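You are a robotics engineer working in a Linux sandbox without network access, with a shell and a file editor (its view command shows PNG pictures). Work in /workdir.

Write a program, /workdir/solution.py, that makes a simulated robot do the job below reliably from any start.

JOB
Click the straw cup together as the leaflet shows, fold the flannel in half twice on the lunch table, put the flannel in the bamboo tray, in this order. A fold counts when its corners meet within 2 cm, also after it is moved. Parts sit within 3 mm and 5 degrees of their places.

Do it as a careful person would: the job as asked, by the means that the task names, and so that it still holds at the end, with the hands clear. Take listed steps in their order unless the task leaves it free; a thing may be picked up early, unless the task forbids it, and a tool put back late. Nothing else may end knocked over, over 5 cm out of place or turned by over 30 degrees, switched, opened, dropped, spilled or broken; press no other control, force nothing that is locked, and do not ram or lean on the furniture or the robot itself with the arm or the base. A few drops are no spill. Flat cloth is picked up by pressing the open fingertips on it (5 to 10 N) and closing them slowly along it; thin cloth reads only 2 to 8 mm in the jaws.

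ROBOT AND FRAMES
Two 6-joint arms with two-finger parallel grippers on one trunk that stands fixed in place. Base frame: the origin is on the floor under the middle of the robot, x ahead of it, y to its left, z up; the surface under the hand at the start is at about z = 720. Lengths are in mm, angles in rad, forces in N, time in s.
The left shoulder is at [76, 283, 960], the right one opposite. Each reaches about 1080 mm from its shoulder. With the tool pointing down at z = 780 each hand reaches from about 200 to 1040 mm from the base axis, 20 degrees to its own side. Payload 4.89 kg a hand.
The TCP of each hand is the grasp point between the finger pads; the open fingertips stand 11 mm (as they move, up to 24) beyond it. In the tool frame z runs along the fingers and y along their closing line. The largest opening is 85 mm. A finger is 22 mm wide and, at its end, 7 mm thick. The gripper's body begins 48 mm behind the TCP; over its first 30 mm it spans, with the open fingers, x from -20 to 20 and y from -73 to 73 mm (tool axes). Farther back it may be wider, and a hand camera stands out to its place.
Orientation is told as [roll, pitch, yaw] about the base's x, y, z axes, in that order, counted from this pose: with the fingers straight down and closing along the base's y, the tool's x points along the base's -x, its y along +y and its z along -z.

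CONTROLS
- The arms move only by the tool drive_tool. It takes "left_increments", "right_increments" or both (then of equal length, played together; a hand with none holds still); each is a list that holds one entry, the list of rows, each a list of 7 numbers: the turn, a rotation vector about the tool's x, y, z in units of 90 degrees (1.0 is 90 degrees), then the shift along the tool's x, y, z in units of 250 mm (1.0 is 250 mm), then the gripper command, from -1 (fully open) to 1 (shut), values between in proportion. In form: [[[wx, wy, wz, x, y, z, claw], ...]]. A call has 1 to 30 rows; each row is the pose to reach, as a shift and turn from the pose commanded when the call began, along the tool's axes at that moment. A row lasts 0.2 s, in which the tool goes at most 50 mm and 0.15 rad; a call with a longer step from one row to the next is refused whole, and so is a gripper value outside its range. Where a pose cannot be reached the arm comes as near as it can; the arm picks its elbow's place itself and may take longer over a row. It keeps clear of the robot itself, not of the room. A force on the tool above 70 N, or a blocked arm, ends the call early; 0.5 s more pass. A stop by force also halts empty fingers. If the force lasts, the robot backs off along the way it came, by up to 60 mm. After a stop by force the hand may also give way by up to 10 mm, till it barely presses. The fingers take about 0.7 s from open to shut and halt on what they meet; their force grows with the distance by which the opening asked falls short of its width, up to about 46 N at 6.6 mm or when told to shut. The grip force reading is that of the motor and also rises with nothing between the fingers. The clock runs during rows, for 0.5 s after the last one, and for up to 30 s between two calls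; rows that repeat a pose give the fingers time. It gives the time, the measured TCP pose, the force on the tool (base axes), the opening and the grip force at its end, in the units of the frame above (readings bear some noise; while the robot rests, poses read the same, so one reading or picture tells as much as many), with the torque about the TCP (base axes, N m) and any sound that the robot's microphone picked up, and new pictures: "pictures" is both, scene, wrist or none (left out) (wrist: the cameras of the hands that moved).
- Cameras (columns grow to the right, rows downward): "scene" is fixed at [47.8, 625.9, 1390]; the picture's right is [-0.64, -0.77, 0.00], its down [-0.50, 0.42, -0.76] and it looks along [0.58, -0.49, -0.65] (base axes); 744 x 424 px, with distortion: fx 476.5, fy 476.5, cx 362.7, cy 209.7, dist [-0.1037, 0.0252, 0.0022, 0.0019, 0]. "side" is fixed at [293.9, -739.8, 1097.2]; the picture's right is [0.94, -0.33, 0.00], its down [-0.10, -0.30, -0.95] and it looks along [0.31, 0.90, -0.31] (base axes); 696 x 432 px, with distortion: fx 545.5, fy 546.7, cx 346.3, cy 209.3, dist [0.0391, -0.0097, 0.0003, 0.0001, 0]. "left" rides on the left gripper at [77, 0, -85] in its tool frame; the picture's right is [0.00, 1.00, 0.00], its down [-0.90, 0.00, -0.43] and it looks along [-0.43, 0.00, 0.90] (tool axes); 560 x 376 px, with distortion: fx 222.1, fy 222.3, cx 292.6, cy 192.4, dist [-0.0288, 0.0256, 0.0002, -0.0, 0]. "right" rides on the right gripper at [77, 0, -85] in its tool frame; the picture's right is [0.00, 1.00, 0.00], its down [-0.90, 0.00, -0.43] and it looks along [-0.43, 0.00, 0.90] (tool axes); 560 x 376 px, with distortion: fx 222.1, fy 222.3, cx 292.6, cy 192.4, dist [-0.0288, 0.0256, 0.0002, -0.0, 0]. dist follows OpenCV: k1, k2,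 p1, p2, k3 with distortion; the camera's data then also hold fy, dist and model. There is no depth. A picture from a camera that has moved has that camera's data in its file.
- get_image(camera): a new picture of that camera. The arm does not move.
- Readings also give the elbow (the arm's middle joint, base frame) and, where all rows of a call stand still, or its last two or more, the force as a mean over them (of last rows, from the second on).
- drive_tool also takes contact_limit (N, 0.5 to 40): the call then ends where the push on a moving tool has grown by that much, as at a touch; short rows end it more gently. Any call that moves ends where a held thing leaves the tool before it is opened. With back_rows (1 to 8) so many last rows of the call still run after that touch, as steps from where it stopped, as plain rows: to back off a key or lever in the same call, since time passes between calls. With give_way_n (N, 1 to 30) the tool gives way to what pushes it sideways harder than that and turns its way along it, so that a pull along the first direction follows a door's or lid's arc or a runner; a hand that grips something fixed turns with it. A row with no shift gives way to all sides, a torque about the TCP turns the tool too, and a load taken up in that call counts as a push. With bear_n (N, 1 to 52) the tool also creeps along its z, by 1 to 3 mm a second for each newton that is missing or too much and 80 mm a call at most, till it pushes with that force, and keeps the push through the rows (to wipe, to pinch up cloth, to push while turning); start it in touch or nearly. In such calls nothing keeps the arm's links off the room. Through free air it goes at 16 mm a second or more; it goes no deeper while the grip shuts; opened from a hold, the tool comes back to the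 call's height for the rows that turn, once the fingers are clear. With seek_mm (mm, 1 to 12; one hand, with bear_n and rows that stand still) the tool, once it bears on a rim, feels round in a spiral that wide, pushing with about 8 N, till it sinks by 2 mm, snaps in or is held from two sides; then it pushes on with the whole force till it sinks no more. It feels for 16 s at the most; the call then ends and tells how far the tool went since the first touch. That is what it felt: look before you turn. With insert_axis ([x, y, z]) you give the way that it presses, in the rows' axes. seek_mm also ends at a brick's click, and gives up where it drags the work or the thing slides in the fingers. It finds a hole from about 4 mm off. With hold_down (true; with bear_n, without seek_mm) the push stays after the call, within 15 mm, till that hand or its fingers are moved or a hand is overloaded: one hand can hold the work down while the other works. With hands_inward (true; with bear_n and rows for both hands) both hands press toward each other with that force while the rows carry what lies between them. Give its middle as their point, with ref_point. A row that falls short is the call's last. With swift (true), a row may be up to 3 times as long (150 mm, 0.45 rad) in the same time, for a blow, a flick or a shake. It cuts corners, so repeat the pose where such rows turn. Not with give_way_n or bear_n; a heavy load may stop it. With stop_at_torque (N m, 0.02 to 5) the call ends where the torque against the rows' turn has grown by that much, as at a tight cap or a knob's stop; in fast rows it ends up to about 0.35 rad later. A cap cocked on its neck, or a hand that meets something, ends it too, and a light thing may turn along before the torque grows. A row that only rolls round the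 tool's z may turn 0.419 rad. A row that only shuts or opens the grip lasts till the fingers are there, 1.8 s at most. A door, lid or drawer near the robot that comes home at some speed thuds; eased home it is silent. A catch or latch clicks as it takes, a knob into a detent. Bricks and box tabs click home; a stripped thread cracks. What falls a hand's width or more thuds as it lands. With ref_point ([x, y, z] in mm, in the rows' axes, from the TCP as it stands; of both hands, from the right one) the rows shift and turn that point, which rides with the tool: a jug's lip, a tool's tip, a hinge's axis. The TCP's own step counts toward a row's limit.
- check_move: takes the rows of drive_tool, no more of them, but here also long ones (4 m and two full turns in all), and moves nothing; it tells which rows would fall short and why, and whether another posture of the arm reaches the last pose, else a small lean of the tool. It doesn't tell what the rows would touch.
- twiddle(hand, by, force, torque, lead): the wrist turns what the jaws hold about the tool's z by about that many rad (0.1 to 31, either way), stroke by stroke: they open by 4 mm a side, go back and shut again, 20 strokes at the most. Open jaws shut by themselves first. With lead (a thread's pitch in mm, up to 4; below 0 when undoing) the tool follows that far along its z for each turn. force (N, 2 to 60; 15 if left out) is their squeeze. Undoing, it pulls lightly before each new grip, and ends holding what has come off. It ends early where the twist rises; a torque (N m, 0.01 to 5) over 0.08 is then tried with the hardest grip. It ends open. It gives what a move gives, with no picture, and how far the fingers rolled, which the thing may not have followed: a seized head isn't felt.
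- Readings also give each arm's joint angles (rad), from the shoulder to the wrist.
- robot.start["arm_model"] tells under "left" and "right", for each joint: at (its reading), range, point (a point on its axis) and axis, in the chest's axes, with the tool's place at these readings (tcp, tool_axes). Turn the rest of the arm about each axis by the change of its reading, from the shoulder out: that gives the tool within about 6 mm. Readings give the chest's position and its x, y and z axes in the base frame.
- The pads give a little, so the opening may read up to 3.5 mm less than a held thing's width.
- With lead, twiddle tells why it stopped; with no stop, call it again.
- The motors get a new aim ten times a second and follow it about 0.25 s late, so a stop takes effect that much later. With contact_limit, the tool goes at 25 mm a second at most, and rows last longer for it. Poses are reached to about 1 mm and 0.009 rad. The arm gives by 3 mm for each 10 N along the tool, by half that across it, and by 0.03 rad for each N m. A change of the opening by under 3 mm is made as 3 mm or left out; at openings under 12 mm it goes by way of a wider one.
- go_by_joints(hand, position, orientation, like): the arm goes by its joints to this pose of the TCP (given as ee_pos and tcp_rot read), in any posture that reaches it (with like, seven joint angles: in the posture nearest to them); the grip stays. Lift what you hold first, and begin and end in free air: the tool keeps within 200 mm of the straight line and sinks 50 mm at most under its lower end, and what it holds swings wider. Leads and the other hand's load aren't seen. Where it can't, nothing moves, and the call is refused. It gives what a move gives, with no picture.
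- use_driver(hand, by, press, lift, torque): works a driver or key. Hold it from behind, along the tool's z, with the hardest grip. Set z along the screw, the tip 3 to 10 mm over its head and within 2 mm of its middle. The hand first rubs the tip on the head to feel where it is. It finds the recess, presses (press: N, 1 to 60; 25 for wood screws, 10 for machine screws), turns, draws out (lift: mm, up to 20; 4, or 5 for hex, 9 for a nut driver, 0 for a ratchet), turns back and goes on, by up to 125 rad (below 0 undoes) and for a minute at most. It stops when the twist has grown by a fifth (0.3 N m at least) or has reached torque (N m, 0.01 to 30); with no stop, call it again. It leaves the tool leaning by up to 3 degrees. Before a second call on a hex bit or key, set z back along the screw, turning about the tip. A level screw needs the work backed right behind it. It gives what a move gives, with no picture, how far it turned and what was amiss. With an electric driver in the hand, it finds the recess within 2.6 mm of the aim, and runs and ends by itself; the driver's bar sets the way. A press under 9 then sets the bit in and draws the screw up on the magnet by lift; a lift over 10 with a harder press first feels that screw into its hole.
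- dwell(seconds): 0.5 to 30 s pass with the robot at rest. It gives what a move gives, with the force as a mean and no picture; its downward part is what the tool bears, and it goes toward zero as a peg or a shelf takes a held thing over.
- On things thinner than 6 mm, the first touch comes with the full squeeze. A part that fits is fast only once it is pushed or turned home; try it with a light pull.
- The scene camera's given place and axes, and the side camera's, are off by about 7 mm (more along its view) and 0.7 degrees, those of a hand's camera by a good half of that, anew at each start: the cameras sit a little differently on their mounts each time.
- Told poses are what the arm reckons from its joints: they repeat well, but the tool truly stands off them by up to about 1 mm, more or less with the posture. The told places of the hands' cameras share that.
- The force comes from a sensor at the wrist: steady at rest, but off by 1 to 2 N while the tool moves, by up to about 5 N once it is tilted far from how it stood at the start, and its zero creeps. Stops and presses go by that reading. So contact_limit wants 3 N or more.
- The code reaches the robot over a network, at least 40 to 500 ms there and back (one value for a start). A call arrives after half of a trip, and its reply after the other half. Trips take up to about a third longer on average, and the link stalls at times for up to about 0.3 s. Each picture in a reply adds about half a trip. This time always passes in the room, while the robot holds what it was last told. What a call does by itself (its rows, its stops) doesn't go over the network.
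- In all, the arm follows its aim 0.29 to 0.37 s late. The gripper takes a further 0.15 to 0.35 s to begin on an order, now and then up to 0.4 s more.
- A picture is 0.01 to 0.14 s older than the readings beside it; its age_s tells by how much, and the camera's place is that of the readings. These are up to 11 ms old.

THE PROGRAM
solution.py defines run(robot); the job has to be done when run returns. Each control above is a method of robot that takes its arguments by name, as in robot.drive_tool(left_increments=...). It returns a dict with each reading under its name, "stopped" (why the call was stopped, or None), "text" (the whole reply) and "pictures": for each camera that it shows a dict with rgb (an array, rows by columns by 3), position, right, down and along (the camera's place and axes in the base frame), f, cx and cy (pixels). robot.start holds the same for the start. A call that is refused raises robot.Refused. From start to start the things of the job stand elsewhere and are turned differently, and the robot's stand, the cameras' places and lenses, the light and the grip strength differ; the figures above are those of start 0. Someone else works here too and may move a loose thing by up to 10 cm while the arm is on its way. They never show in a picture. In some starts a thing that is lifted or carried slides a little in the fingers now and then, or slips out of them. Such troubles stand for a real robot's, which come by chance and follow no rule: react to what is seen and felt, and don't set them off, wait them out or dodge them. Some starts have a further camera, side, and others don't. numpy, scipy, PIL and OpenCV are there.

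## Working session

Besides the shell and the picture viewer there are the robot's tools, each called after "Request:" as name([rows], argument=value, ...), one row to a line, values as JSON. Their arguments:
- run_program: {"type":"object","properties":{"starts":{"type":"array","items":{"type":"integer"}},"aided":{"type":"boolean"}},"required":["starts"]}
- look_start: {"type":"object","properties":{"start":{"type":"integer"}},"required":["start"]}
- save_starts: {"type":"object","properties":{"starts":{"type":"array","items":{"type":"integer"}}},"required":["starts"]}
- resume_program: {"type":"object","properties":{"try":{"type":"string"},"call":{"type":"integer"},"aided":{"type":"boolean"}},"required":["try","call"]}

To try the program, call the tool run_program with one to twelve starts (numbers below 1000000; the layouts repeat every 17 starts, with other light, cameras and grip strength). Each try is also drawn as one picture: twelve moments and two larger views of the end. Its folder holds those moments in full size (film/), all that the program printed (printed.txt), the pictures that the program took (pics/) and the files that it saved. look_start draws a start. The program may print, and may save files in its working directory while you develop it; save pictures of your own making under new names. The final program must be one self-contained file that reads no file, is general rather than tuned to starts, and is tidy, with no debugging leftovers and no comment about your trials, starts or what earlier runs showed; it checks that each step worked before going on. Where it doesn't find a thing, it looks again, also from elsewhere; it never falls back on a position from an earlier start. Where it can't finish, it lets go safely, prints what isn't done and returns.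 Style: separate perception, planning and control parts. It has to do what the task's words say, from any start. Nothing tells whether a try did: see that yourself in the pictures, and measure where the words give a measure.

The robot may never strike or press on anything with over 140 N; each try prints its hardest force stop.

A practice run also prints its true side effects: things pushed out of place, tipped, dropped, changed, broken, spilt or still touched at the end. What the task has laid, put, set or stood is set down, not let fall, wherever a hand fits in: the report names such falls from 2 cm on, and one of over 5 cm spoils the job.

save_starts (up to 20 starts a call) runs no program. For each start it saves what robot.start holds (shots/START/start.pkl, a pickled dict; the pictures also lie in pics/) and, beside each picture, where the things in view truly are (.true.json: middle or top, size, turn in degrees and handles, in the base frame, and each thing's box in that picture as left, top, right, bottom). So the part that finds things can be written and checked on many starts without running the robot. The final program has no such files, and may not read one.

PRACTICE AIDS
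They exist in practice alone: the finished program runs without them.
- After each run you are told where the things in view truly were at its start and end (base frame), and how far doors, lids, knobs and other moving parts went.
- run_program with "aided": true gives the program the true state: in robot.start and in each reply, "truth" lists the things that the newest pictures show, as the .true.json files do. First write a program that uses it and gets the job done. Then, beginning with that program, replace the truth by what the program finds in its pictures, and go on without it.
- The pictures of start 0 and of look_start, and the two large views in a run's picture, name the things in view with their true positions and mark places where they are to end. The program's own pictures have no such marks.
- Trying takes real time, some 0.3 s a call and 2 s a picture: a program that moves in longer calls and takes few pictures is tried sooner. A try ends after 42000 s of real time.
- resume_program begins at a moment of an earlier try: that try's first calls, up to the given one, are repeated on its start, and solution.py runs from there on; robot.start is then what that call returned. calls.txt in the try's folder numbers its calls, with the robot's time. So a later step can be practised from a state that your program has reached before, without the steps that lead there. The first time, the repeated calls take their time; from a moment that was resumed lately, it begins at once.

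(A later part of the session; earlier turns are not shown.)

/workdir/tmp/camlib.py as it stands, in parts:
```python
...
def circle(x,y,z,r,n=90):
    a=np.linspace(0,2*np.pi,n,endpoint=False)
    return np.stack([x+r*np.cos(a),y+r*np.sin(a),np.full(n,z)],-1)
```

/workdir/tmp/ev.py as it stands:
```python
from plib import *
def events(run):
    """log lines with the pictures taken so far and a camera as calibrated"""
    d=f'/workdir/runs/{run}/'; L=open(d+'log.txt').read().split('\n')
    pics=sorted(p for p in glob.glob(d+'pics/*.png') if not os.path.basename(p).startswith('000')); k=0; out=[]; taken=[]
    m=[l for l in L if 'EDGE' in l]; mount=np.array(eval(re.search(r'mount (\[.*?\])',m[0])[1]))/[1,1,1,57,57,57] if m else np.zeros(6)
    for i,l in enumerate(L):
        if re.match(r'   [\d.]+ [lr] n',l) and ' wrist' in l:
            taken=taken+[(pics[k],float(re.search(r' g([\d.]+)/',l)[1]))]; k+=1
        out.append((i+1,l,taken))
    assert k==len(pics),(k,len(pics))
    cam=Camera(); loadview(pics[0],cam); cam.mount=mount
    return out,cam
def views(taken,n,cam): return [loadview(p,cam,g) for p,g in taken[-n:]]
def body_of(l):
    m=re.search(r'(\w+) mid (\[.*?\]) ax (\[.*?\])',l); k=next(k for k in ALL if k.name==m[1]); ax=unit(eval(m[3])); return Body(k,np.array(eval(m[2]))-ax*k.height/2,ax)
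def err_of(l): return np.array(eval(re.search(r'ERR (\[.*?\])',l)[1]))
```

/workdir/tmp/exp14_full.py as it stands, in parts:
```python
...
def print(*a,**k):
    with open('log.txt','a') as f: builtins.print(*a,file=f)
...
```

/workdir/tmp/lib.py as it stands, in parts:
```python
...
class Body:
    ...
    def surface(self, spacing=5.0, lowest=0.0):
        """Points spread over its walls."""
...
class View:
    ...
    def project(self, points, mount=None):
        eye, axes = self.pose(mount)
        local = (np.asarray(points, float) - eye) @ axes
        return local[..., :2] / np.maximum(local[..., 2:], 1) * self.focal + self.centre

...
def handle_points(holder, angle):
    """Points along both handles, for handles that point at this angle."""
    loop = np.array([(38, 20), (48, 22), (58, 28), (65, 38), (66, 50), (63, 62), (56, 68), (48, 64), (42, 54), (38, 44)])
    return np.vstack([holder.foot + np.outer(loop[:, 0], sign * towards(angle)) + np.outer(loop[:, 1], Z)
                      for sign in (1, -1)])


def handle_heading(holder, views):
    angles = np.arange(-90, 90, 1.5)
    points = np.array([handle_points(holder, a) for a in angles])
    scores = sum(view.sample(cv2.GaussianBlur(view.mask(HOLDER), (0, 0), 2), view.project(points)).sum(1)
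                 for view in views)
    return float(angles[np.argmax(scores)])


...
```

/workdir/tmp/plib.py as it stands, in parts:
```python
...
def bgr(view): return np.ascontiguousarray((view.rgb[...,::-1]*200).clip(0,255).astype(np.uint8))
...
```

```bash
cd /workdir; for b in 005 006 008 009 010 011 012 013 014; do echo "=== $b"; for d in $(ls -d runs/${b}_start* | head -12); do grep -h "^FOLD1\|^FOLD \|^fold1\|^RES\|^FLAT" $d/log.txt 2>/dev/null | head -2 | cut -c1-140; done; done; grep -n "^def " tmp/exp7.py tmp/exp8.py tmp/exp9.py tmp/exp10.py tmp/exp12.py tmp/exp13.py | cut -c1-170
```

```text
=== 005
=== 006
FOLD1 0 [(-5, -19), (-134, 69)] 1187.3581063747406
FOLD1 1 [(16, 5), (43, -6)] 909.2720234394073
FOLD1 0 [(-75, -9), (-88, -8)] 1209.9646530151367
FOLD1 0 [(18, -9), (34, 2)] 993.905971288681
FOLD1 1 [(-68, -25), (-61, -3)] 913.2790780067444
FOLD1 1 [(-70, -35), (-43, 19)] 844.9889600276947
FOLD1 0 [(13, 2), (25, -5)] 920.6741206645966
FOLD1 1 [(34, -18), (-115, 44)] 907.2663233280182
FOLD1 1 [(8, 2), (28, 2)] 785.2767579555511
FOLD1 0 [(16, 6), (36, 5)] 1006.0338401794434
FOLD1 1 [(15, 0), (35, 5)] 895.7846112251282
=== 008
FOLD1 4 25 70 [(18, -18), (-15, -20)] 758.0 0.51 1075
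FOLD1 4 25 70 [(19, -17), (-11, -19)] 765.0 0.5 1099
FOLD1 4 40 70 [(32, -21), (-10, -23)] 741.0 0.53 906
FOLD1 4 25 70 [(21, -10), (7, -12)] 741.0 0.53 957
FOLD1 4 40 70 [(31, -22), (-11, -24)] 741.0 0.53 913
FOLD1 4 25 70 [(13, -14), (2, -16)] 740.0 0.52 960
FOLD1 4 40 70 [(12, -18), (-13, -17)] 740.0 0.53 885
FOLD1 4 25 70 [(24, -4), (28, -5)] 763.0 0.53 926
FOLD1 4 40 70 [(15, -22), (-18, -19)] 741.0 0.52 1069
FOLD1 4 25 70 [(16, -6), (20, -14)] 744.0 0.52 992
FOLD1 4 40 70 [(19, -20), (-9, -23)] 756.0 0.51 938
=== 009
fold1 l [534.8, 109.8, 768.0] > [534.6, 109.2, 768.3] [0.78, -0.005, -1.489] F [2.0, -1.1, 0.1] g 6.7 30.2  151.5 69 
fold1 r [551.4, -102.6, 767.9] > [550.9, -102.8, 768.0] [-0.784, 0.002, 1.656] F [0.5, -1.1, 1.5] g 6.7 29.5  151.5 69 
fold1 l [536.1, 59.9, 768.0] > [535.8, 60.2, 768.1] [0.785, 0.002, -1.508] F [2.0, -2.0, 0.3] g 6.4 11.3  131.6 60 
fold1 r [550.1, -152.3, 768.0] > [549.7, -152.9, 768.3] [-0.784, 0.004, 1.642] F [1.6, 0.3, -1.0] g 6.4 24.8  131.6 60 
fold1 l [439.8, 114.0, 768.0] > [439.9, 114.1, 768.1] [0.78, -0.002, -1.62] F [-2.6, -2.1, 1.0] g 6.3 17.9  136.2 61 
fold1 r [446.2, -102.4, 767.9] > [445.9, -102.6, 767.7] [-0.785, 0.001, 1.518] F [1.1, 0.0, -0.7] g 6.9 29.0  136.2 61 
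fold1 l [395.7, 114.4, 767.9] > [394.7, 114.3, 769.1] [0.789, -0.005, -1.665] F [3.4, -0.4, -1.2] g 5.3 29.4  137.9 60 
fold1 r [390.5, -101.3, 768.0] > [389.8, -101.6, 768.6] [-0.78, -0.002, 1.485] F [-1.4, 1.9, -0.8] g 7.1 19.6  137.9 60 
fold1 l [532.5, 106.9, 768.0] > [532.6, 107.0, 768.5] [0.782, 0.007, -1.438] F [0.9, -0.8, 2.0] g 7.7 13.8  137.3 60 
fold1 r [554.0, -101.6, 768.0] > [553.5, -102.3, 768.3] [-0.777, 0.002, 1.716] F [1.1, 2.8, -1.3] g 9.5 33.4  137.3 60 
fold1 l [538.4, 62.2, 768.0] > [538.0, 62.2, 767.7] [0.787, -0.002, -1.597] F [-0.7, -1.3, 0.5] g 7.2 23.7  142.8 66 
fold1 r [547.6, -151.2, 768.0] > [547.2, -152.0, 768.1] [-0.787, 0.003, 1.539] F [-3.5, -0.7, 2.5] g 7.2 18.6  142.8 66 
fold1 l [541.9, 164.4, 767.9] > [540.6, 164.4, 769.2] [0.785, 0.002, -1.618] F [-0.1, -2.2, -1.8] g 4.7 43.9  139.5 63 
fold1 r [544.2, -52.7, 768.0] > [542.7, -52.4, 768.2] [-0.782, 0.0, 1.524] F [1.7, 2.8, 0.8] g 7.6 13.6  139.5 63 
fold1 l [535.5, 210.8, 767.9] > [534.8, 211.1, 768.0] [0.786, -0.003, -1.522] F [1.0, -0.1, 0.4] g 7.2 25.6  131.7 64 
fold1 r [550.5, -2.7, 767.9] > [550.1, -3.7, 767.4] [-0.787, -0.004, 1.623] F [0.5, 0.3, 0.7] g 7.6 13.3  131.7 64 
fold1 l [480.1, 5.7, 768.0] > [479.4, 5.5, 767.9] [0.78, 0.002, -1.387] F [0.1, 0.5, 0.6] g 8.1 16.5  139.8 67 
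fold1 r [506.5, -202.0, 767.9] > [506.4, -201.9, 767.5] [-0.784, 0.0, 1.752] F [1.4, 1.2, 2.4] g 8.5 35.7  139.8 67 
=== 010
fold1 l [426.7, 54.4, 769.0] > [426.4, 54.5, 769.2] [0.78, -0.024, -0.768] F [2.5, 2.6, 2.1] g 6.3 35.1  111.3 63 
fold1 r [579.3, -98.2, 769.0] > [578.9, -98.4, 768.8] [-0.78, 0.005, 2.374] F [-0.8, 0.8, -0.7] g 6.0 30.1  111.3 63 
fold1 l [522.6, 0.4, 773.2] > [535.6, 12.9, 779.2] [1.126, -0.004, -0.771] F [0.6, -1.2, 0.4] g 6.7 26.1 row 14 (right hand): the arm was bl
fold1 r [675.5, -152.4, 773.1] > [687.8, -139.2, 780.3] [-1.122, 0.011, 2.363] F [-1.0, -1.6, 0.0] g 7.2 22.7 row 14 (right hand): the arm w
fold1 l [522.2, -49.0, 773.2] > [525.6, -44.7, 774.4] [1.197, -0.007, -0.787] F [1.6, -1.7, 0.1] g 7.6 16.6 row 14 (right hand): the arm was
fold1 r [675.8, -202.8, 773.3] > [679.8, -197.2, 779.2] [-1.179, 0.024, 2.356] F [1.3, -2.4, 1.2] g 7.6 18.5 row 14 (right hand): the arm wa
fold1 l [422.7, 0.4, 773.2] > [429.6, 7.3, 775.9] [1.178, -0.01, -0.78] F [-4.3, 1.9, 0.1] g 7.5 16.6 row 14 (right hand): the arm was block
fold1 r [575.4, -152.2, 773.1] > [583.2, -144.7, 780.2] [-1.173, 0.014, 2.358] F [-0.1, -1.6, -1.6] g 7.5 15.1 row 14 (right hand): the arm 
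fold1 l [376.7, 4.3, 769.0] > [376.9, 4.6, 768.9] [0.787, -0.012, -0.775] F [3.2, -1.0, -1.6] g 7.7 15.6  103.9 48 
fold1 r [529.3, -148.3, 769.0] > [528.1, -148.9, 768.5] [-0.782, 0.002, 2.363] F [-0.9, -0.1, -0.7] g 6.8 29.3  103.9 48 
fold1 l [526.6, 4.4, 769.0] > [526.2, 4.2, 768.5] [0.785, -0.011, -0.777] F [-0.1, 0.7, 2.1] g 7.1 18.5  97.7 46 
fold1 r [679.3, -148.3, 769.0] > [678.6, -148.2, 768.9] [-0.785, 0.004, 2.36] F [0.9, 2.0, -1.7] g 7.7 15.2  97.7 46 
fold1 l [527.1, -46.1, 769.0] > [526.8, -46.4, 769.0] [0.784, -0.006, -0.78] F [-1.1, 0.8, -0.8] g 6.8 29.3  104.4 52 
fold1 r [678.8, -197.8, 769.0] > [678.2, -198.2, 768.8] [-0.786, 0.012, 2.354] F [-1.1, -1.5, 2.1] g 7.6 18.9  104.4 52 
fold1 l [527.0, 54.0, 769.0] > [526.7, 53.6, 768.1] [0.786, -0.009, -0.773] F [0.1, 2.6, 2.2] g 7.1 22.0  93.4 47 
fold1 r [679.1, -98.1, 769.0] > [678.3, -97.9, 769.4] [-0.786, 0.002, 2.358] F [-0.4, -0.6, -0.7] g 7.1 21.9  93.4 47 
fold1 l [526.5, 54.5, 769.0] > [526.2, 54.4, 768.7] [0.78, 0.007, -0.779] F [-0.4, 1.4, -0.8] g 7.2 22.2  101.6 57 
fold1 r [679.5, -98.5, 769.0] > [679.5, -98.2, 768.1] [-0.784, 0.01, 2.356] F [1.8, 0.7, -0.7] g 7.6 19.0  101.6 57 
fold1 l [473.2, -100.1, 773.3] > [473.8, -100.0, 774.5] [1.215, 0.0, -0.782] F [-1.0, 1.3, 0.5] g 7.2 16.7  112.3 61 
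fold1 r [624.9, -251.8, 773.1] > [623.4, -251.3, 775.9] [-1.209, 0.009, 2.36] F [2.3, 1.3, 4.6] g 7.6 13.6  112.3 61 
fold1 l [523.3, 99.8, 773.2] > [546.4, 122.6, 785.6] [0.991, -0.012, -0.77] F [0.3, -0.1, -0.3] g 7.6 16.1 row 14 (right hand): the arm was 
fold1 r [674.9, -51.8, 773.3] > [699.3, -26.8, 794.6] [-0.979, 0.017, 2.363] F [-1.1, 1.1, 0.6] g 7.6 10.7 row 14 (right hand): the arm was 
fold1 l [473.0, -99.9, 773.2] > [473.2, -100.5, 773.8] [1.225, -0.009, -0.784] F [0.7, 2.9, 0.8] g 7.6 15.4  103.4 59 
fold1 r [625.0, -252.0, 773.2] > [623.2, -251.5, 775.8] [-1.208, 0.003, 2.361] F [2.9, 3.0, 12.5] g 8.1 11.7  103.4 59 
=== 011
fold1 l [429.0, 160.0, 769.0] > [428.9, 160.0, 769.2] [0.78, -0.009, -1.452] F [0.0, 2.6, 2.0] g 7.2 26.8  112.4 57 
fold1 r [447.3, -53.9, 769.0] > [446.6, -54.2, 768.4] [-0.784, -0.002, 1.682] F [0.2, 0.3, -1.0] g 6.3 18.9  112.4 57 
fold1 l [530.7, 61.8, 768.9] > [530.8, 62.0, 769.2] [0.784, -0.007, -1.494] F [1.7, -1.1, 0.6] g 7.6 14.8  98.8 47 
fold1 r [545.3, -154.5, 768.9] > [544.4, -154.6, 768.7] [-0.785, -0.005, 1.656] F [2.4, -1.8, -1.3] g 7.6 20.2  98.8 47 
fold1 l [427.4, 110.0, 769.0] > [427.4, 110.4, 769.3] [0.784, 0.0, -1.456] F [-2.1, -1.4, 1.2] g 7.5 15.4  102.1 45 
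fold1 r [449.0, -104.0, 769.0] > [448.6, -104.6, 769.2] [-0.78, 0.002, 1.69] F [0.9, 0.1, -0.7] g 8.1 15.8  102.1 45 
fold1 l [383.2, 112.7, 769.0] > [382.5, 112.6, 769.6] [0.779, 0.0, -1.505] F [3.6, 1.7, -1.2] g 7.7 16.6  100.4 49 
fold1 r [393.0, -105.0, 769.0] > [392.6, -105.5, 769.9] [-0.78, 0.0, 1.634] F [-0.6, -0.6, -1.4] g 8.3 10.8  100.4 49 
fold1 l [530.5, 111.0, 769.0] > [530.9, 111.0, 769.8] [0.782, -0.005, -1.471] F [1.1, -1.4, 1.7] g 7.1 18.9  94.8 52 
fold1 r [545.8, -104.3, 769.0] > [544.8, -104.4, 768.6] [-0.779, 0.003, 1.675] F [0.2, 4.2, -1.5] g 6.5 21.1  94.8 52 
fold1 l [527.6, 59.9, 768.9] > [527.3, 60.1, 768.7] [0.787, -0.011, -1.459] F [-1.0, -0.4, 0.1] g 7.2 19.7  99.6 56 
fold1 r [548.6, -153.5, 769.0] > [548.1, -153.6, 768.4] [-0.782, 0.001, 1.683] F [-3.2, -1.6, 2.3] g 7.6 19.9  99.6 56 
fold1 l [530.5, 161.1, 769.0] > [530.2, 161.1, 769.8] [0.78, 0.0, -1.476] F [-0.4, 1.5, 1.3] g 7.1 21.7  96.0 37 
fold1 r [545.6, -54.3, 768.9] > [544.9, -54.9, 769.3] [-0.784, 0.0, 1.67] F [0.1, -0.7, 0.1] g 7.8 19.5  96.0 37 
fold1 l [525.7, 160.0, 769.0] > [525.8, 160.5, 769.4] [0.782, -0.005, -1.454] F [-0.8, 0.7, -1.4] g 7.6 18.0  99.0 49 
fold1 r [550.8, -54.1, 769.1] > [549.8, -54.5, 768.7] [-0.775, -0.003, 1.7] F [2.3, 0.3, -0.6] g 4.7 44.0  99.0 49 
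fold1 l [495.6, 13.5, 769.1] > [495.3, 13.3, 769.2] [0.779, 0.002, -1.64] F [-0.4, 2.1, 0.4] g 7.2 20.4  108.8 49 
fold1 r [480.7, -201.2, 769.0] > [480.5, -201.4, 768.7] [-0.783, 0.0, 1.506] F [0.8, 0.1, -0.9] g 7.6 15.4  108.8 49 
fold1 l [531.1, 211.2, 769.0] > [530.9, 211.5, 769.3] [0.785, -0.002, -1.487] F [0.7, -0.2, 0.2] g 7.2 25.1  96.7 44 
fold1 r [545.1, -4.1, 769.0] > [545.2, -4.4, 768.4] [-0.784, -0.009, 1.66] F [0.5, 0.5, 0.9] g 7.2 14.6  96.7 44 
fold1 l [477.5, 9.9, 769.0] > [477.5, 10.5, 769.2] [0.784, -0.006, -1.457] F [0.2, 1.5, 1.0] g 7.6 16.4  103.1 55 
fold1 r [498.8, -203.6, 768.9] > [498.8, -204.2, 769.5] [-0.785, -0.007, 1.679] F [1.5, 0.0, 2.6] g 8.1 15.7  103.1 55 
=== 012
fold1 l [439.4, 161.7, 773.2] > [439.3, 161.6, 773.2] [0.265, 0.002, -1.483] F [0.1, -1.0, 0.9] g 7.2 23.2  111.0 81 
fold1 r [458.4, -52.9, 773.2] > [459.0, -52.9, 772.7] [-0.251, -0.005, 1.66] F [-0.1, 0.8, -0.5] g 7.2 16.9  111.0 81 
fold1 l [536.4, 110.3, 773.2] > [536.6, 110.4, 773.2] [0.263, -0.012, -1.447] F [0.4, -0.8, -0.2] g 7.2 22.9  112.4 66 
fold1 r [561.1, -101.4, 773.2] > [561.3, -102.0, 773.1] [-0.265, 0.009, 1.681] F [1.6, -0.6, 2.3] g 7.2 19.9  112.4 66 
fold1 l [529.0, 62.0, 766.9] > [528.7, 62.4, 767.4] [0.787, -0.005, -1.487] F [2.2, -1.3, 0.4] g 6.4 30.9  93.1 60 
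fold1 r [547.1, -154.7, 767.0] > [546.1, -154.7, 766.6] [-0.785, -0.005, 1.654] F [2.6, -1.3, -0.5] g 7.1 23.2  93.1 60 
fold1 l [420.6, 109.4, 771.2] > [472.2, 115.5, 784.9] [1.03, -0.004, -1.463] F [-4.1, -1.2, 1.4] g 7.2 17.8  93.3 56 left hand out of reach,
fold1 r [444.5, -104.3, 771.2] > [488.2, -99.4, 780.0] [-1.1, 0.002, 1.679] F [0.4, -0.5, -1.2] g 7.5 16.2  93.3 56 left hand out of reach, 
fold1 l [380.2, 112.0, 767.0] > [380.5, 112.0, 766.9] [0.784, -0.012, -1.499] F [3.3, 2.0, -1.2] g 7.7 15.4  100.8 52 
fold1 r [395.9, -104.2, 766.9] > [395.6, -104.2, 766.6] [-0.787, 0.0, 1.646] F [-0.6, -0.5, -1.1] g 7.7 19.1  100.8 52 
fold1 l [521.7, 110.5, 771.3] > [521.7, 110.6, 771.3] [1.22, -0.005, -1.466] F [1.0, 0.1, 3.4] g 7.7 16.5  95.4 61 
fold1 r [543.4, -105.1, 771.3] > [542.8, -105.0, 771.4] [-1.218, 0.004, 1.672] F [0.1, 4.2, -2.2] g 8.0 16.6  95.4 61 
fold1 l [537.2, 62.2, 773.2] > [537.0, 62.1, 773.1] [0.262, -0.004, -1.461] F [-0.3, -0.6, 0.0] g 6.8 29.1  101.3 79 
fold1 r [560.5, -153.5, 773.2] > [560.5, -153.1, 772.4] [-0.257, 0.002, 1.677] F [-0.8, -0.3, 1.0] g 7.6 17.2  101.3 79 
fold1 l [530.2, 161.7, 766.9] > [529.5, 162.2, 767.5] [0.785, -0.012, -1.493] F [-0.2, 0.8, 1.7] g 7.1 21.9  90.1 48 
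fold1 r [545.9, -54.0, 767.0] > [545.4, -54.6, 766.0] [-0.783, 0.0, 1.65] F [0.1, -1.2, -0.6] g 7.1 22.7  90.1 48 
fold1 l [523.2, 161.0, 771.2] > [522.9, 161.2, 771.4] [1.222, 0.005, -1.478] F [-0.8, 1.7, -2.6] g 7.2 23.7  98.2 59 
fold1 r [541.8, -54.8, 771.2] > [541.8, -55.5, 770.6] [-1.225, 0.003, 1.649] F [3.6, 0.4, -0.3] g 7.6 20.6  98.2 59 
fold1 l [510.6, 13.1, 773.2] > [510.9, 13.2, 773.1] [0.263, -0.005, -1.67] F [0.4, 0.7, -0.1] g 7.2 16.4  101.2 66 
fold1 r [487.1, -201.8, 773.2] > [486.5, -201.6, 772.8] [-0.257, -0.005, 1.461] F [0.1, 1.0, -0.8] g 7.6 11.8  101.2 66 
fold1 l [530.2, 212.3, 766.9] > [530.4, 212.4, 767.1] [0.787, 0.0, -1.499] F [0.0, -0.1, 0.5] g 7.6 13.8  99.3 85 
fold1 r [546.0, -4.6, 767.0] > [546.0, -4.6, 766.8] [-0.78, 0.0, 1.646] F [0.4, 0.3, 0.9] g 7.6 17.8  99.3 85 
fold1 l [469.2, 9.0, 771.2] > [483.8, 11.5, 772.3] [1.222, -0.009, -1.447] F [-0.1, 2.4, 1.2] g 7.6 16.5  96.3 74 right hand out of reach, a
fold1 r [496.1, -204.5, 771.3] > [519.1, -200.6, 774.2] [-1.213, -0.004, 1.698] F [2.6, 0.9, 3.3] g 7.6 18.8  96.3 74 right hand out of reac
=== 013
fold1 l [561.8, 174.3, 770.8] > [561.2, 174.5, 770.5] [-0.518, 0.0, -1.567] F [0.7, -2.2, -0.6] g 7.5 17.2  114.7 60 
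fold1 r [562.1, -44.2, 770.8] > [561.6, -44.8, 770.5] [0.524, 0.007, 1.571] F [-0.3, -1.3, 2.0] g 7.5 20.2  114.7 60 
fold1 l [669.6, 122.9, 770.7] > [669.8, 122.9, 771.4] [-0.96, 0.002, -1.564] F [-2.5, 0.1, -3.6] g 7.2 24.0  104.8 63 
fold1 r [669.8, -92.8, 770.8] > [669.5, -93.2, 769.9] [0.96, -0.005, 1.566] F [-1.9, -0.3, -0.8] g 7.2 22.1  104.8 63 
fold1 l [661.9, 73.4, 770.8] > [661.9, 73.5, 771.1] [-0.52, -0.002, -1.567] F [-1.4, -0.3, -0.4] g 7.1 28.8  94.5 57 
fold1 r [662.1, -143.4, 770.7] > [662.6, -143.3, 769.9] [0.531, 0.001, 1.569] F [-1.1, 1.1, 1.2] g 7.6 16.3  94.5 57 
fold1 l [569.6, 123.7, 770.8] > [569.7, 124.0, 770.5] [-0.96, 0.0, -1.567] F [-1.0, 3.2, -1.6] g 8.4 11.4  98.8 63 
fold1 r [569.8, -93.7, 770.7] > [569.2, -94.1, 770.5] [0.965, -0.005, 1.573] F [0.1, -0.4, 0.6] g 7.5 18.6  98.8 63 
fold1 l [519.6, 123.1, 770.8] > [519.5, 123.6, 770.9] [-0.962, 0.0, -1.576] F [-1.2, -4.7, -0.4] g 7.7 19.1  101.8 63 
fold1 r [519.8, -93.2, 770.7] > [519.4, -93.9, 770.5] [0.961, 0.005, 1.571] F [0.9, 0.8, 0.2] g 8.0 11.4  101.8 63 
fold1 l [661.9, 122.2, 770.8] > [662.3, 122.4, 770.7] [-0.525, 0.002, -1.567] F [-0.6, 0.2, 1.3] g 8.0 14.1  94.3 61 
fold1 r [662.1, -92.3, 770.8] > [661.9, -92.2, 769.9] [0.524, -0.002, 1.573] F [-0.1, -0.3, 0.6] g 8.0 14.6  94.3 61 
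fold1 l [669.6, 73.5, 770.7] > [670.1, 73.2, 770.3] [-0.96, -0.002, -1.564] F [1.6, 0.3, -0.4] g 7.6 17.7  101.0 65 
fold1 r [669.8, -143.3, 770.7] > [669.9, -143.7, 769.7] [0.958, 0.0, 1.571] F [2.5, 0.2, -0.4] g 7.6 17.1  101.0 65 
fold1 l [661.9, 172.3, 770.8] > [662.0, 172.1, 770.2] [-0.525, 0.0, -1.569] F [2.2, 0.3, 0.0] g 7.8 17.7  88.2 60 
fold1 r [662.1, -42.2, 770.8] > [662.3, -42.6, 770.2] [0.527, -0.002, 1.572] F [-0.4, -0.3, -1.3] g 7.1 20.4  88.2 60 
fold1 l [669.6, 172.8, 770.8] > [669.9, 172.8, 770.2] [-0.958, 0.005, -1.571] F [0.1, 0.4, -0.3] g 7.2 20.7  108.0 70 right hand out of reac
fold1 r [669.7, -43.0, 770.7] > [665.3, -43.2, 770.6] [0.953, -0.002, 1.564] F [0.2, -0.3, 0.2] g 6.8 30.8  108.0 70 right hand out of reach
fold1 l [669.6, 223.9, 770.7] > [644.5, 223.6, 773.4] [-0.96, 0.002, -1.578] F [-0.5, 0.4, -1.7] g 7.6 18.2  100.3 61 right hand out of reac
fold1 r [669.8, 5.9, 770.7] > [641.7, 6.2, 775.4] [0.932, -0.002, 1.567] F [-0.9, -0.2, -0.2] g 7.6 15.1  100.3 61 right hand out of reach, 
fold1 l [611.9, 22.4, 770.8] > [611.8, 22.8, 770.8] [-0.524, 0.003, -1.566] F [-0.4, -2.1, -0.6] g 7.1 19.7  98.4 65 
fold1 r [612.1, -192.4, 770.8] > [611.8, -192.0, 770.2] [0.522, 0.0, 1.574] F [-0.9, 1.4, -0.2] g 7.6 15.8  98.4 65 
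=== 014
fold1 l [566.9, 162.9, 770.8] > [567.2, 163.1, 770.7] [-0.527, 0.004, -1.562] F [1.2, -1.8, -1.1] g 7.2 20.7  113.0 41 
fold1 r [567.1, -53.0, 770.8] > [566.7, -53.0, 769.9] [0.524, -0.002, 1.574] F [-0.1, -0.5, 1.9] g 7.5 17.3  113.0 41 
fold1 l [667.0, 114.0, 770.7] > [667.2, 114.2, 770.3] [-0.529, -0.002, -1.583] F [-0.9, 0.4, -2.6] g 7.2 23.7  113.3 37 
fold1 r [667.1, -104.1, 770.7] > [666.7, -104.2, 769.8] [0.531, 0.0, 1.566] F [-1.2, -1.0, -0.2] g 7.5 17.3  113.3 37 
fold1 l [671.9, 62.6, 766.9] > [671.5, 63.0, 766.8] [-0.794, 0.004, -1.567] F [-1.6, -1.4, -0.2] g 7.1 17.1  97.8 33 
fold1 r [672.1, -152.5, 766.9] > [672.0, -153.1, 766.2] [0.796, 0.005, 1.571] F [-1.3, 2.4, 1.2] g 7.6 19.5  97.8 33 
fold1 l [567.0, 112.7, 770.8] > [566.8, 112.4, 771.0] [-0.522, -0.002, -1.569] F [-0.2, 1.6, -0.9] g 7.5 16.8  106.8 29 
fold1 r [567.1, -102.6, 770.8] > [566.8, -102.3, 770.6] [0.523, 0.002, 1.571] F [0.0, -0.6, 0.6] g 7.5 15.0  106.8 29 
fold1 l [521.9, 113.6, 767.0] > [521.5, 114.0, 767.2] [-0.789, 0.002, -1.571] F [-1.9, -4.1, 0.1] g 7.1 19.7  106.7 30 
fold1 r [522.1, -103.7, 766.9] > [522.0, -104.0, 766.2] [0.789, 0.004, 1.571] F [0.5, 0.7, 1.0] g 7.7 13.9  106.7 30 
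fold1 l [666.9, 112.9, 770.8] > [666.9, 113.2, 770.8] [-0.529, 0.002, -1.566] F [-0.1, 0.7, 0.5] g 7.1 20.9  100.5 28 
fold1 r [667.2, -102.9, 770.8] > [666.9, -103.7, 770.3] [0.529, 0.0, 1.565] F [0.0, 0.1, 0.5] g 7.7 18.7  100.5 28 
fold1 l [666.9, 62.6, 770.8] > [666.7, 62.7, 770.2] [-0.525, -0.002, -1.566] F [0.4, 0.0, -0.8] g 7.2 22.6  111.2 36 
fold1 r [667.1, -152.4, 770.8] > [667.2, -152.8, 770.4] [0.527, 0.005, 1.565] F [1.6, 0.5, -1.0] g 7.6 17.4  111.2 36 
fold1 l [671.9, 162.6, 767.0] > [671.1, 162.4, 766.8] [-0.785, 0.0, -1.573] F [3.2, -1.4, 0.3] g 7.1 23.6  94.1 37 
fold1 r [672.1, -52.8, 767.0] > [672.0, -53.4, 766.7] [0.789, -0.007, 1.574] F [-0.8, -0.4, -1.7] g 7.8 17.5  94.1 37 
fold1 l [667.0, 162.7, 770.8] > [667.3, 162.5, 771.0] [-0.524, 0.0, -1.566] F [-0.6, -0.6, 0.2] g 7.2 23.1  103.3 33 
fold1 r [667.0, -52.6, 770.8] > [667.7, -53.0, 769.8] [0.52, 0.003, 1.571] F [-0.7, 0.1, 0.2] g 7.6 20.0  103.3 33 
fold1 l [616.9, 12.2, 770.8] > [617.0, 12.9, 770.7] [-0.525, 0.002, -1.569] F [-1.2, -1.5, 0.0] g 6.5 30.3  115.4 38 
fold1 r [617.0, -202.4, 770.8] > [615.9, -202.4, 770.1] [0.525, -0.003, 1.569] F [-0.8, 1.1, 1.2] g 7.2 16.3  115.4 38 
fold1 l [672.0, 212.3, 766.9] > [671.4, 212.6, 766.7] [-0.792, 0.002, -1.565] F [0.1, -0.4, -1.1] g 7.6 14.6  105.0 26 
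fold1 r [672.1, -2.4, 766.9] > [672.1, -2.3, 767.1] [0.798, 0.0, 1.571] F [-0.8, 0.0, 1.6] g 8.0 16.0  105.0 26 
fold1 l [616.9, 12.8, 770.8] > [616.0, 13.8, 771.1] [-0.524, 0.007, -1.568] F [-0.6, -1.5, -1.4] g 7.6 16.6  109.2 35 
fold1 r [617.1, -202.9, 770.8] > [616.5, -202.6, 771.0] [0.525, 0.002, 1.569] F [-1.3, 1.5, -0.1] g 8.1 10.4  109.2 35 
tmp/exp7.py:2:def e3(v): return np.array([v[0],v[1],0.])
tmp/exp7.py:3:def tilt(R,d,deg):
tmp/exp7.py:6:def rel(r,tag,e,g,ref=0):
tmp/exp7.py:9:def prelude(robot,L,R,O):
tmp/exp7.py:34:def lay(L,R,O):
tmp/exp7.py:41:def order(C):
tmp/exp7.py:43:def fold1(r,L,R,O,mode,pre=0):
tmp/exp7.py:65:def draglay(L,end,d,y,th,zend,tag):
tmp/exp7.py:76:def fold2(r,L,R,O,th,goff=73,delta=0):
tmp/exp7.py:86:def carry(robot,r,L,e,din,th,roll=0):
tmp/exp8.py:1:def away(L,R,O):
tmp/exp8.py:3:def fold1B(r,L,R,O,delta=4,inset=40,op=70):
tmp/exp8.py:15:def fold2B(robot,r,L,R,O,goff,delta=4):
tmp/exp8.py:36:def carryB(robot,r,L,e,din,goff,roll,hz=800):
tmp/exp9.py:2:def tcp(c,R,g,z): return np.r_[c[:2],z]-R[:,2]*tip(g)
tmp/exp9.py:3:def grab(J,op,top,force=15,rows=8,lag=1,bear=0,lift=775,high=True,pics='wrist'):
tmp/exp9.py:16:def ungrab(J,op,zt):
tmp/exp9.py:20:def drape(arms,end,d,th,zend,tag,op=36):
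tmp/exp9.py:29:def fold1C(r,L,R,O,trials,th,inset=36,op=76):
tmp/exp9.py:41:def fold2C(r,L,R,O,trials,th,op=78):
tmp/exp9.py:53:def carryC(robot,r,L,e,mode,dist):
tmp/exp10.py:1:def rot2(v,deg):
tmp/exp10.py:3:def ang(v): return np.degrees(np.arctan2(v[1],v[0]))
tmp/exp10.py:4:def drape2(arms,end,d,turn,th,zend,tag,op=36,drag=150):
tmp/exp10.py:16:def fold1D(r,L,R,O,th,inset=36,op=76):
tmp/exp10.py:27:def fold2D(r,L,R,O,goff,th,op=78,two=False):
tmp/exp10.py:43:def carryD(robot,r,L,dist,op,low):
tmp/exp12.py:1:def fold1F(r,L,R,O,th,inset=36,op=76,drag=200):
tmp/exp12.py:17:def stroke(r,L,e,z,s0,ln,goff=22):
tmp/exp12.py:25:def scoop2(r,L,R,O,e,din=45,phi=30,goff=0,op=84,back=0,zlow=719.5):
tmp/exp13.py:1:def fold1G(r,L,R,O,th,inset=36,op=76,drag=180):
tmp/exp13.py:18:def valley2(r,A,O,op=60,sin=48,goff=45,roll=7,th=60,h=10,over=0,H=65,force=11):
tmp/exp13.py:38:def stack(r,tag,d):
tmp/exp13.py:42:def edge_scoop(r,L,e,din,phi,goff,diag=False,op=84,tray=True):
```

```bash
cd /workdir; awk '/>> move_holder/{p=1} p' runs/018_start21/log.txt | grep -v "^<< search\|SEEN\|find_rect" | sed -n 7,19p | cut -c1-190; echo; for s in 17 18 19 20 22 23 24 27 28 29; do awk '/<< scoop_up/{print prev; exit} {prev=$0}' runs/018_start$s/log.txt | cut -c1-130; done; grep -h "EDGE" runs/018_start{19,22,17}/log.txt | sed 's/.*table/table/' | uniq; for s in 17 18 19 20 22; do grep -m1 " 4 stopped" runs/018_start$s/log.txt | cut -c1-100; done; grep -i -A12 "holder" shots/0/pics/000_scene.true.json | head -30 | tr -d ' \n' | cut -c1-600
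```

```text
<< look_closely  holder mid [731.9, -114.7, 23.0] ax [0.0, 0.0, 1.0] ERR [-1.1, -0.7, 0.0] tilt 0/0
   64.2 r n3 [731.9, -114.7, 110.0] > [731.7, -114.0, 109.1] y160 l0 F[0.3, 0.2, 0.2] g85.2/0.1  
   67.8 r n13 [731.9, -114.7, 46.3] > [732.1, -114.1, 45.2] y160 l0 F[0.6, 0.1, 0.4] g85.2/0.1 6  
   69.4 r n3 [731.9, -114.7, 46.3] > [732.1, -114.1, 45.3] y160 l0 F[0.6, 0.1, 0.1] g85.2/0.1 wrist  
   AGREE 0.95 holder mid [731.1, -114.3, 23.0] ax [0.016, -0.013, 1.0] ERR [-1.7, -0.5, -0.0] tilt 1/0
<< reach_for  (holder mid [731.9, -114.7, 23.0] ax [0.0, 0.0, 1.0] ERR [-1.1, -0.7, 0.0] tilt 0/0, Way([731.9, -114.7, 46.3] yaw 160 lean 0))
   71.9 r n3 [731.9, -114.7, 46.3] > [731.7, -114.2, 45.0] y160 l0 F[0.2, -0.3, 0.1] g67.2/10.2 stopped in row 3 (right hand): the held thing left the tool; the commanded  
   72.9 r n3 [731.7, -114.2, 45.0] > [732.1, -114.2, 46.2] y160 l0 F[0.4, 0.8, 0.9] g63.6/25.1 stopped in row 1 (right hand): the held thing left the tool; the commanded  
   75.1 r n30 [546.0, -520.0, 58.3] > [576.0, -114.8, 74.1] y160 l0 F[0.4, 0.0, -0.3] g56.4/0.0 stopped in row 7 (right hand): the held thing left the tool; the commanded  
!! move_holder: a move was stopped: stopped in row 7 (right hand): the held thing left the tool; the commanded pose is now the measured one
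>> let_go
>> let_go
   77.1 r n3 [576.0, -114.8, 74.1] > [576.1, -114.6, 74.1] y160 l0 F[0.5, 0.0, -0.1] g80.4/0.2  

   677.5 l n12 [488.8, 175.4, 32.8] > [488.8, 174.7, 33.3] y45 l30 F[-1.7, 0.5, 1.5] g9.6/45.9  
   488.4 l n12 [541.2, 180.6, 33.2] > [541.3, 180.2, 33.4] y43 l30 F[-1.1, 1.3, 2.0] g9.6/47.8  
   751.2 l n12 [442.9, 110.7, 33.0] > [443.5, 110.2, 33.5] y44 l30 F[0.5, 0.6, 1.2] g10.8/31.2  
   642.9 l n12 [592.3, 136.2, 33.1] > [592.0, 136.1, 33.2] y41 l30 F[-2.0, 1.5, 2.1] g9.5/40.3  
   838.4 l n12 [578.8, 192.0, 33.4] > [578.6, 192.0, 33.3] y42 l30 F[0.4, -0.4, 1.2] g8.0/34.8  
   649.1 l n12 [601.9, 173.2, 33.8] > [601.6, 173.1, 34.5] y40 l30 F[0.3, -0.1, 0.0] g10.8/38.4  
   553.2 l n12 [536.3, 24.3, 33.3] > [536.7, 24.9, 33.9] y39 l30 F[-0.8, 2.2, 2.9] g10.2/38.4  
   502.5 l n12 [592.7, 121.7, 33.0] > [592.4, 121.7, 33.4] y42 l30 F[0.8, 0.1, 0.9] g10.7/43.6  
   621.2 l n12 [595.5, 65.5, 33.4] > [595.5, 65.7, 33.5] y44 l30 F[-1.1, 0.8, 1.3] g12.8/35.1  
   708.1 l n12 [537.8, 219.2, 33.2] > [537.6, 218.5, 33.2] y44 l30 F[0.1, 0.8, 3.4] g10.4/34.5  
table 720.0
   18.3 r n13 [441.0, -419.8, 0.0] > [441.4, -420.0, 24.7] y0 l0 F[-0.1, 0.4, 0.8] g14.4/0.0 4 stopp
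   17.8 r n13 [500.0, -423.5, 0.0] > [500.2, -423.4, 24.3] y-0 l0 F[-0.4, 0.3, 1.4] g14.3/0.0 4 stop
   20.6 r n13 [399.0, -469.7, 0.0] > [399.1, -470.0, 24.2] y-0 l0 F[0.5, -0.3, -0.2] g14.4/0.1 4 sto
   19.6 r n13 [544.0, -483.1, 0.0] > [544.3, -483.0, 23.9] y-0 l0 F[0.0, 0.0, 0.8] g14.5/0.0 4 stopp
   39.0 r n13 [546.0, -429.2, 0.0] > [546.4, -429.2, 24.3] y0 l0 F[0.6, 0.1, 1.1] g14.0/0.0 4 stoppe
{"time_s":0.0,"things":[{"name":"two-handledcupholder","centre":[649.0,-45.0,756.0],"size":[140.0,84.0,72.0],"yaw":-11.0,"tilt":0,"foot_top_z":[720.0,792.0],"box":[402,148,440,196]},{"name":"whitecupliner","centre":[646.0,-169.0,773.0],"size":[60.0,60.0,90.0],"yaw":-93.0,"tilt":0,"foot_top_z":[728.0,818.0],"box":[445,126,475,171]},{"name":"purplenameband","centre":[639.0,-264.0,735.0],"size":[67.0,67.0,14.0],"yaw":-93.0,"tilt":0,"foot_top_z":[728.0,742.0],"box":[471,141,499,160]},{"name":"bluestraw","centre":[644.0,-342.0,790.0],"size":[16.0,16.0,124.0],"yaw":-93.0,"tilt":0,"foot_top_z":[728.0
```

```bash
cd /workdir; cat > tmp/t16.py <<'E'
from ev import *
L,cam=events('018_start21')
for i,l,taken in L:
    if l.startswith('<< look_closely  holder'):
        b=body_of(l); vs=views(taken,3,cam); h=handle_heading(b,vs); print(h); ims=[]
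        for v in vs+views(taken[:-3],3,cam)[::2]+views(taken[:2],1,cam):
            q=v.project(np.vstack([b.surface(),handle_points(b,h)])); m=(q.min(0)+q.max(0))/2; hh=(q.max(0)-q.min(0)).max()/2+10; S=400/2/hh
            M=np.array([[S,0,200-S*m[0]],[0,S,200-S*m[1]]]); im=cv2.warpAffine(bgr(v),M,(400,400),flags=cv2.INTER_CUBIC)
            for u in v.project(handle_points(b,h))@M[:,:2].T+M[:,2]: cv2.circle(im,tuple(int(x) for x in u),2,(0,0,255),-1)
            ims.append(im)
        cv2.imwrite('/tmp/m.png',np.vstack([np.hstack(ims[:3]),np.hstack(ims[3:])])); break
E
python3 tmp/t16.py
```

```text
-18.0
```

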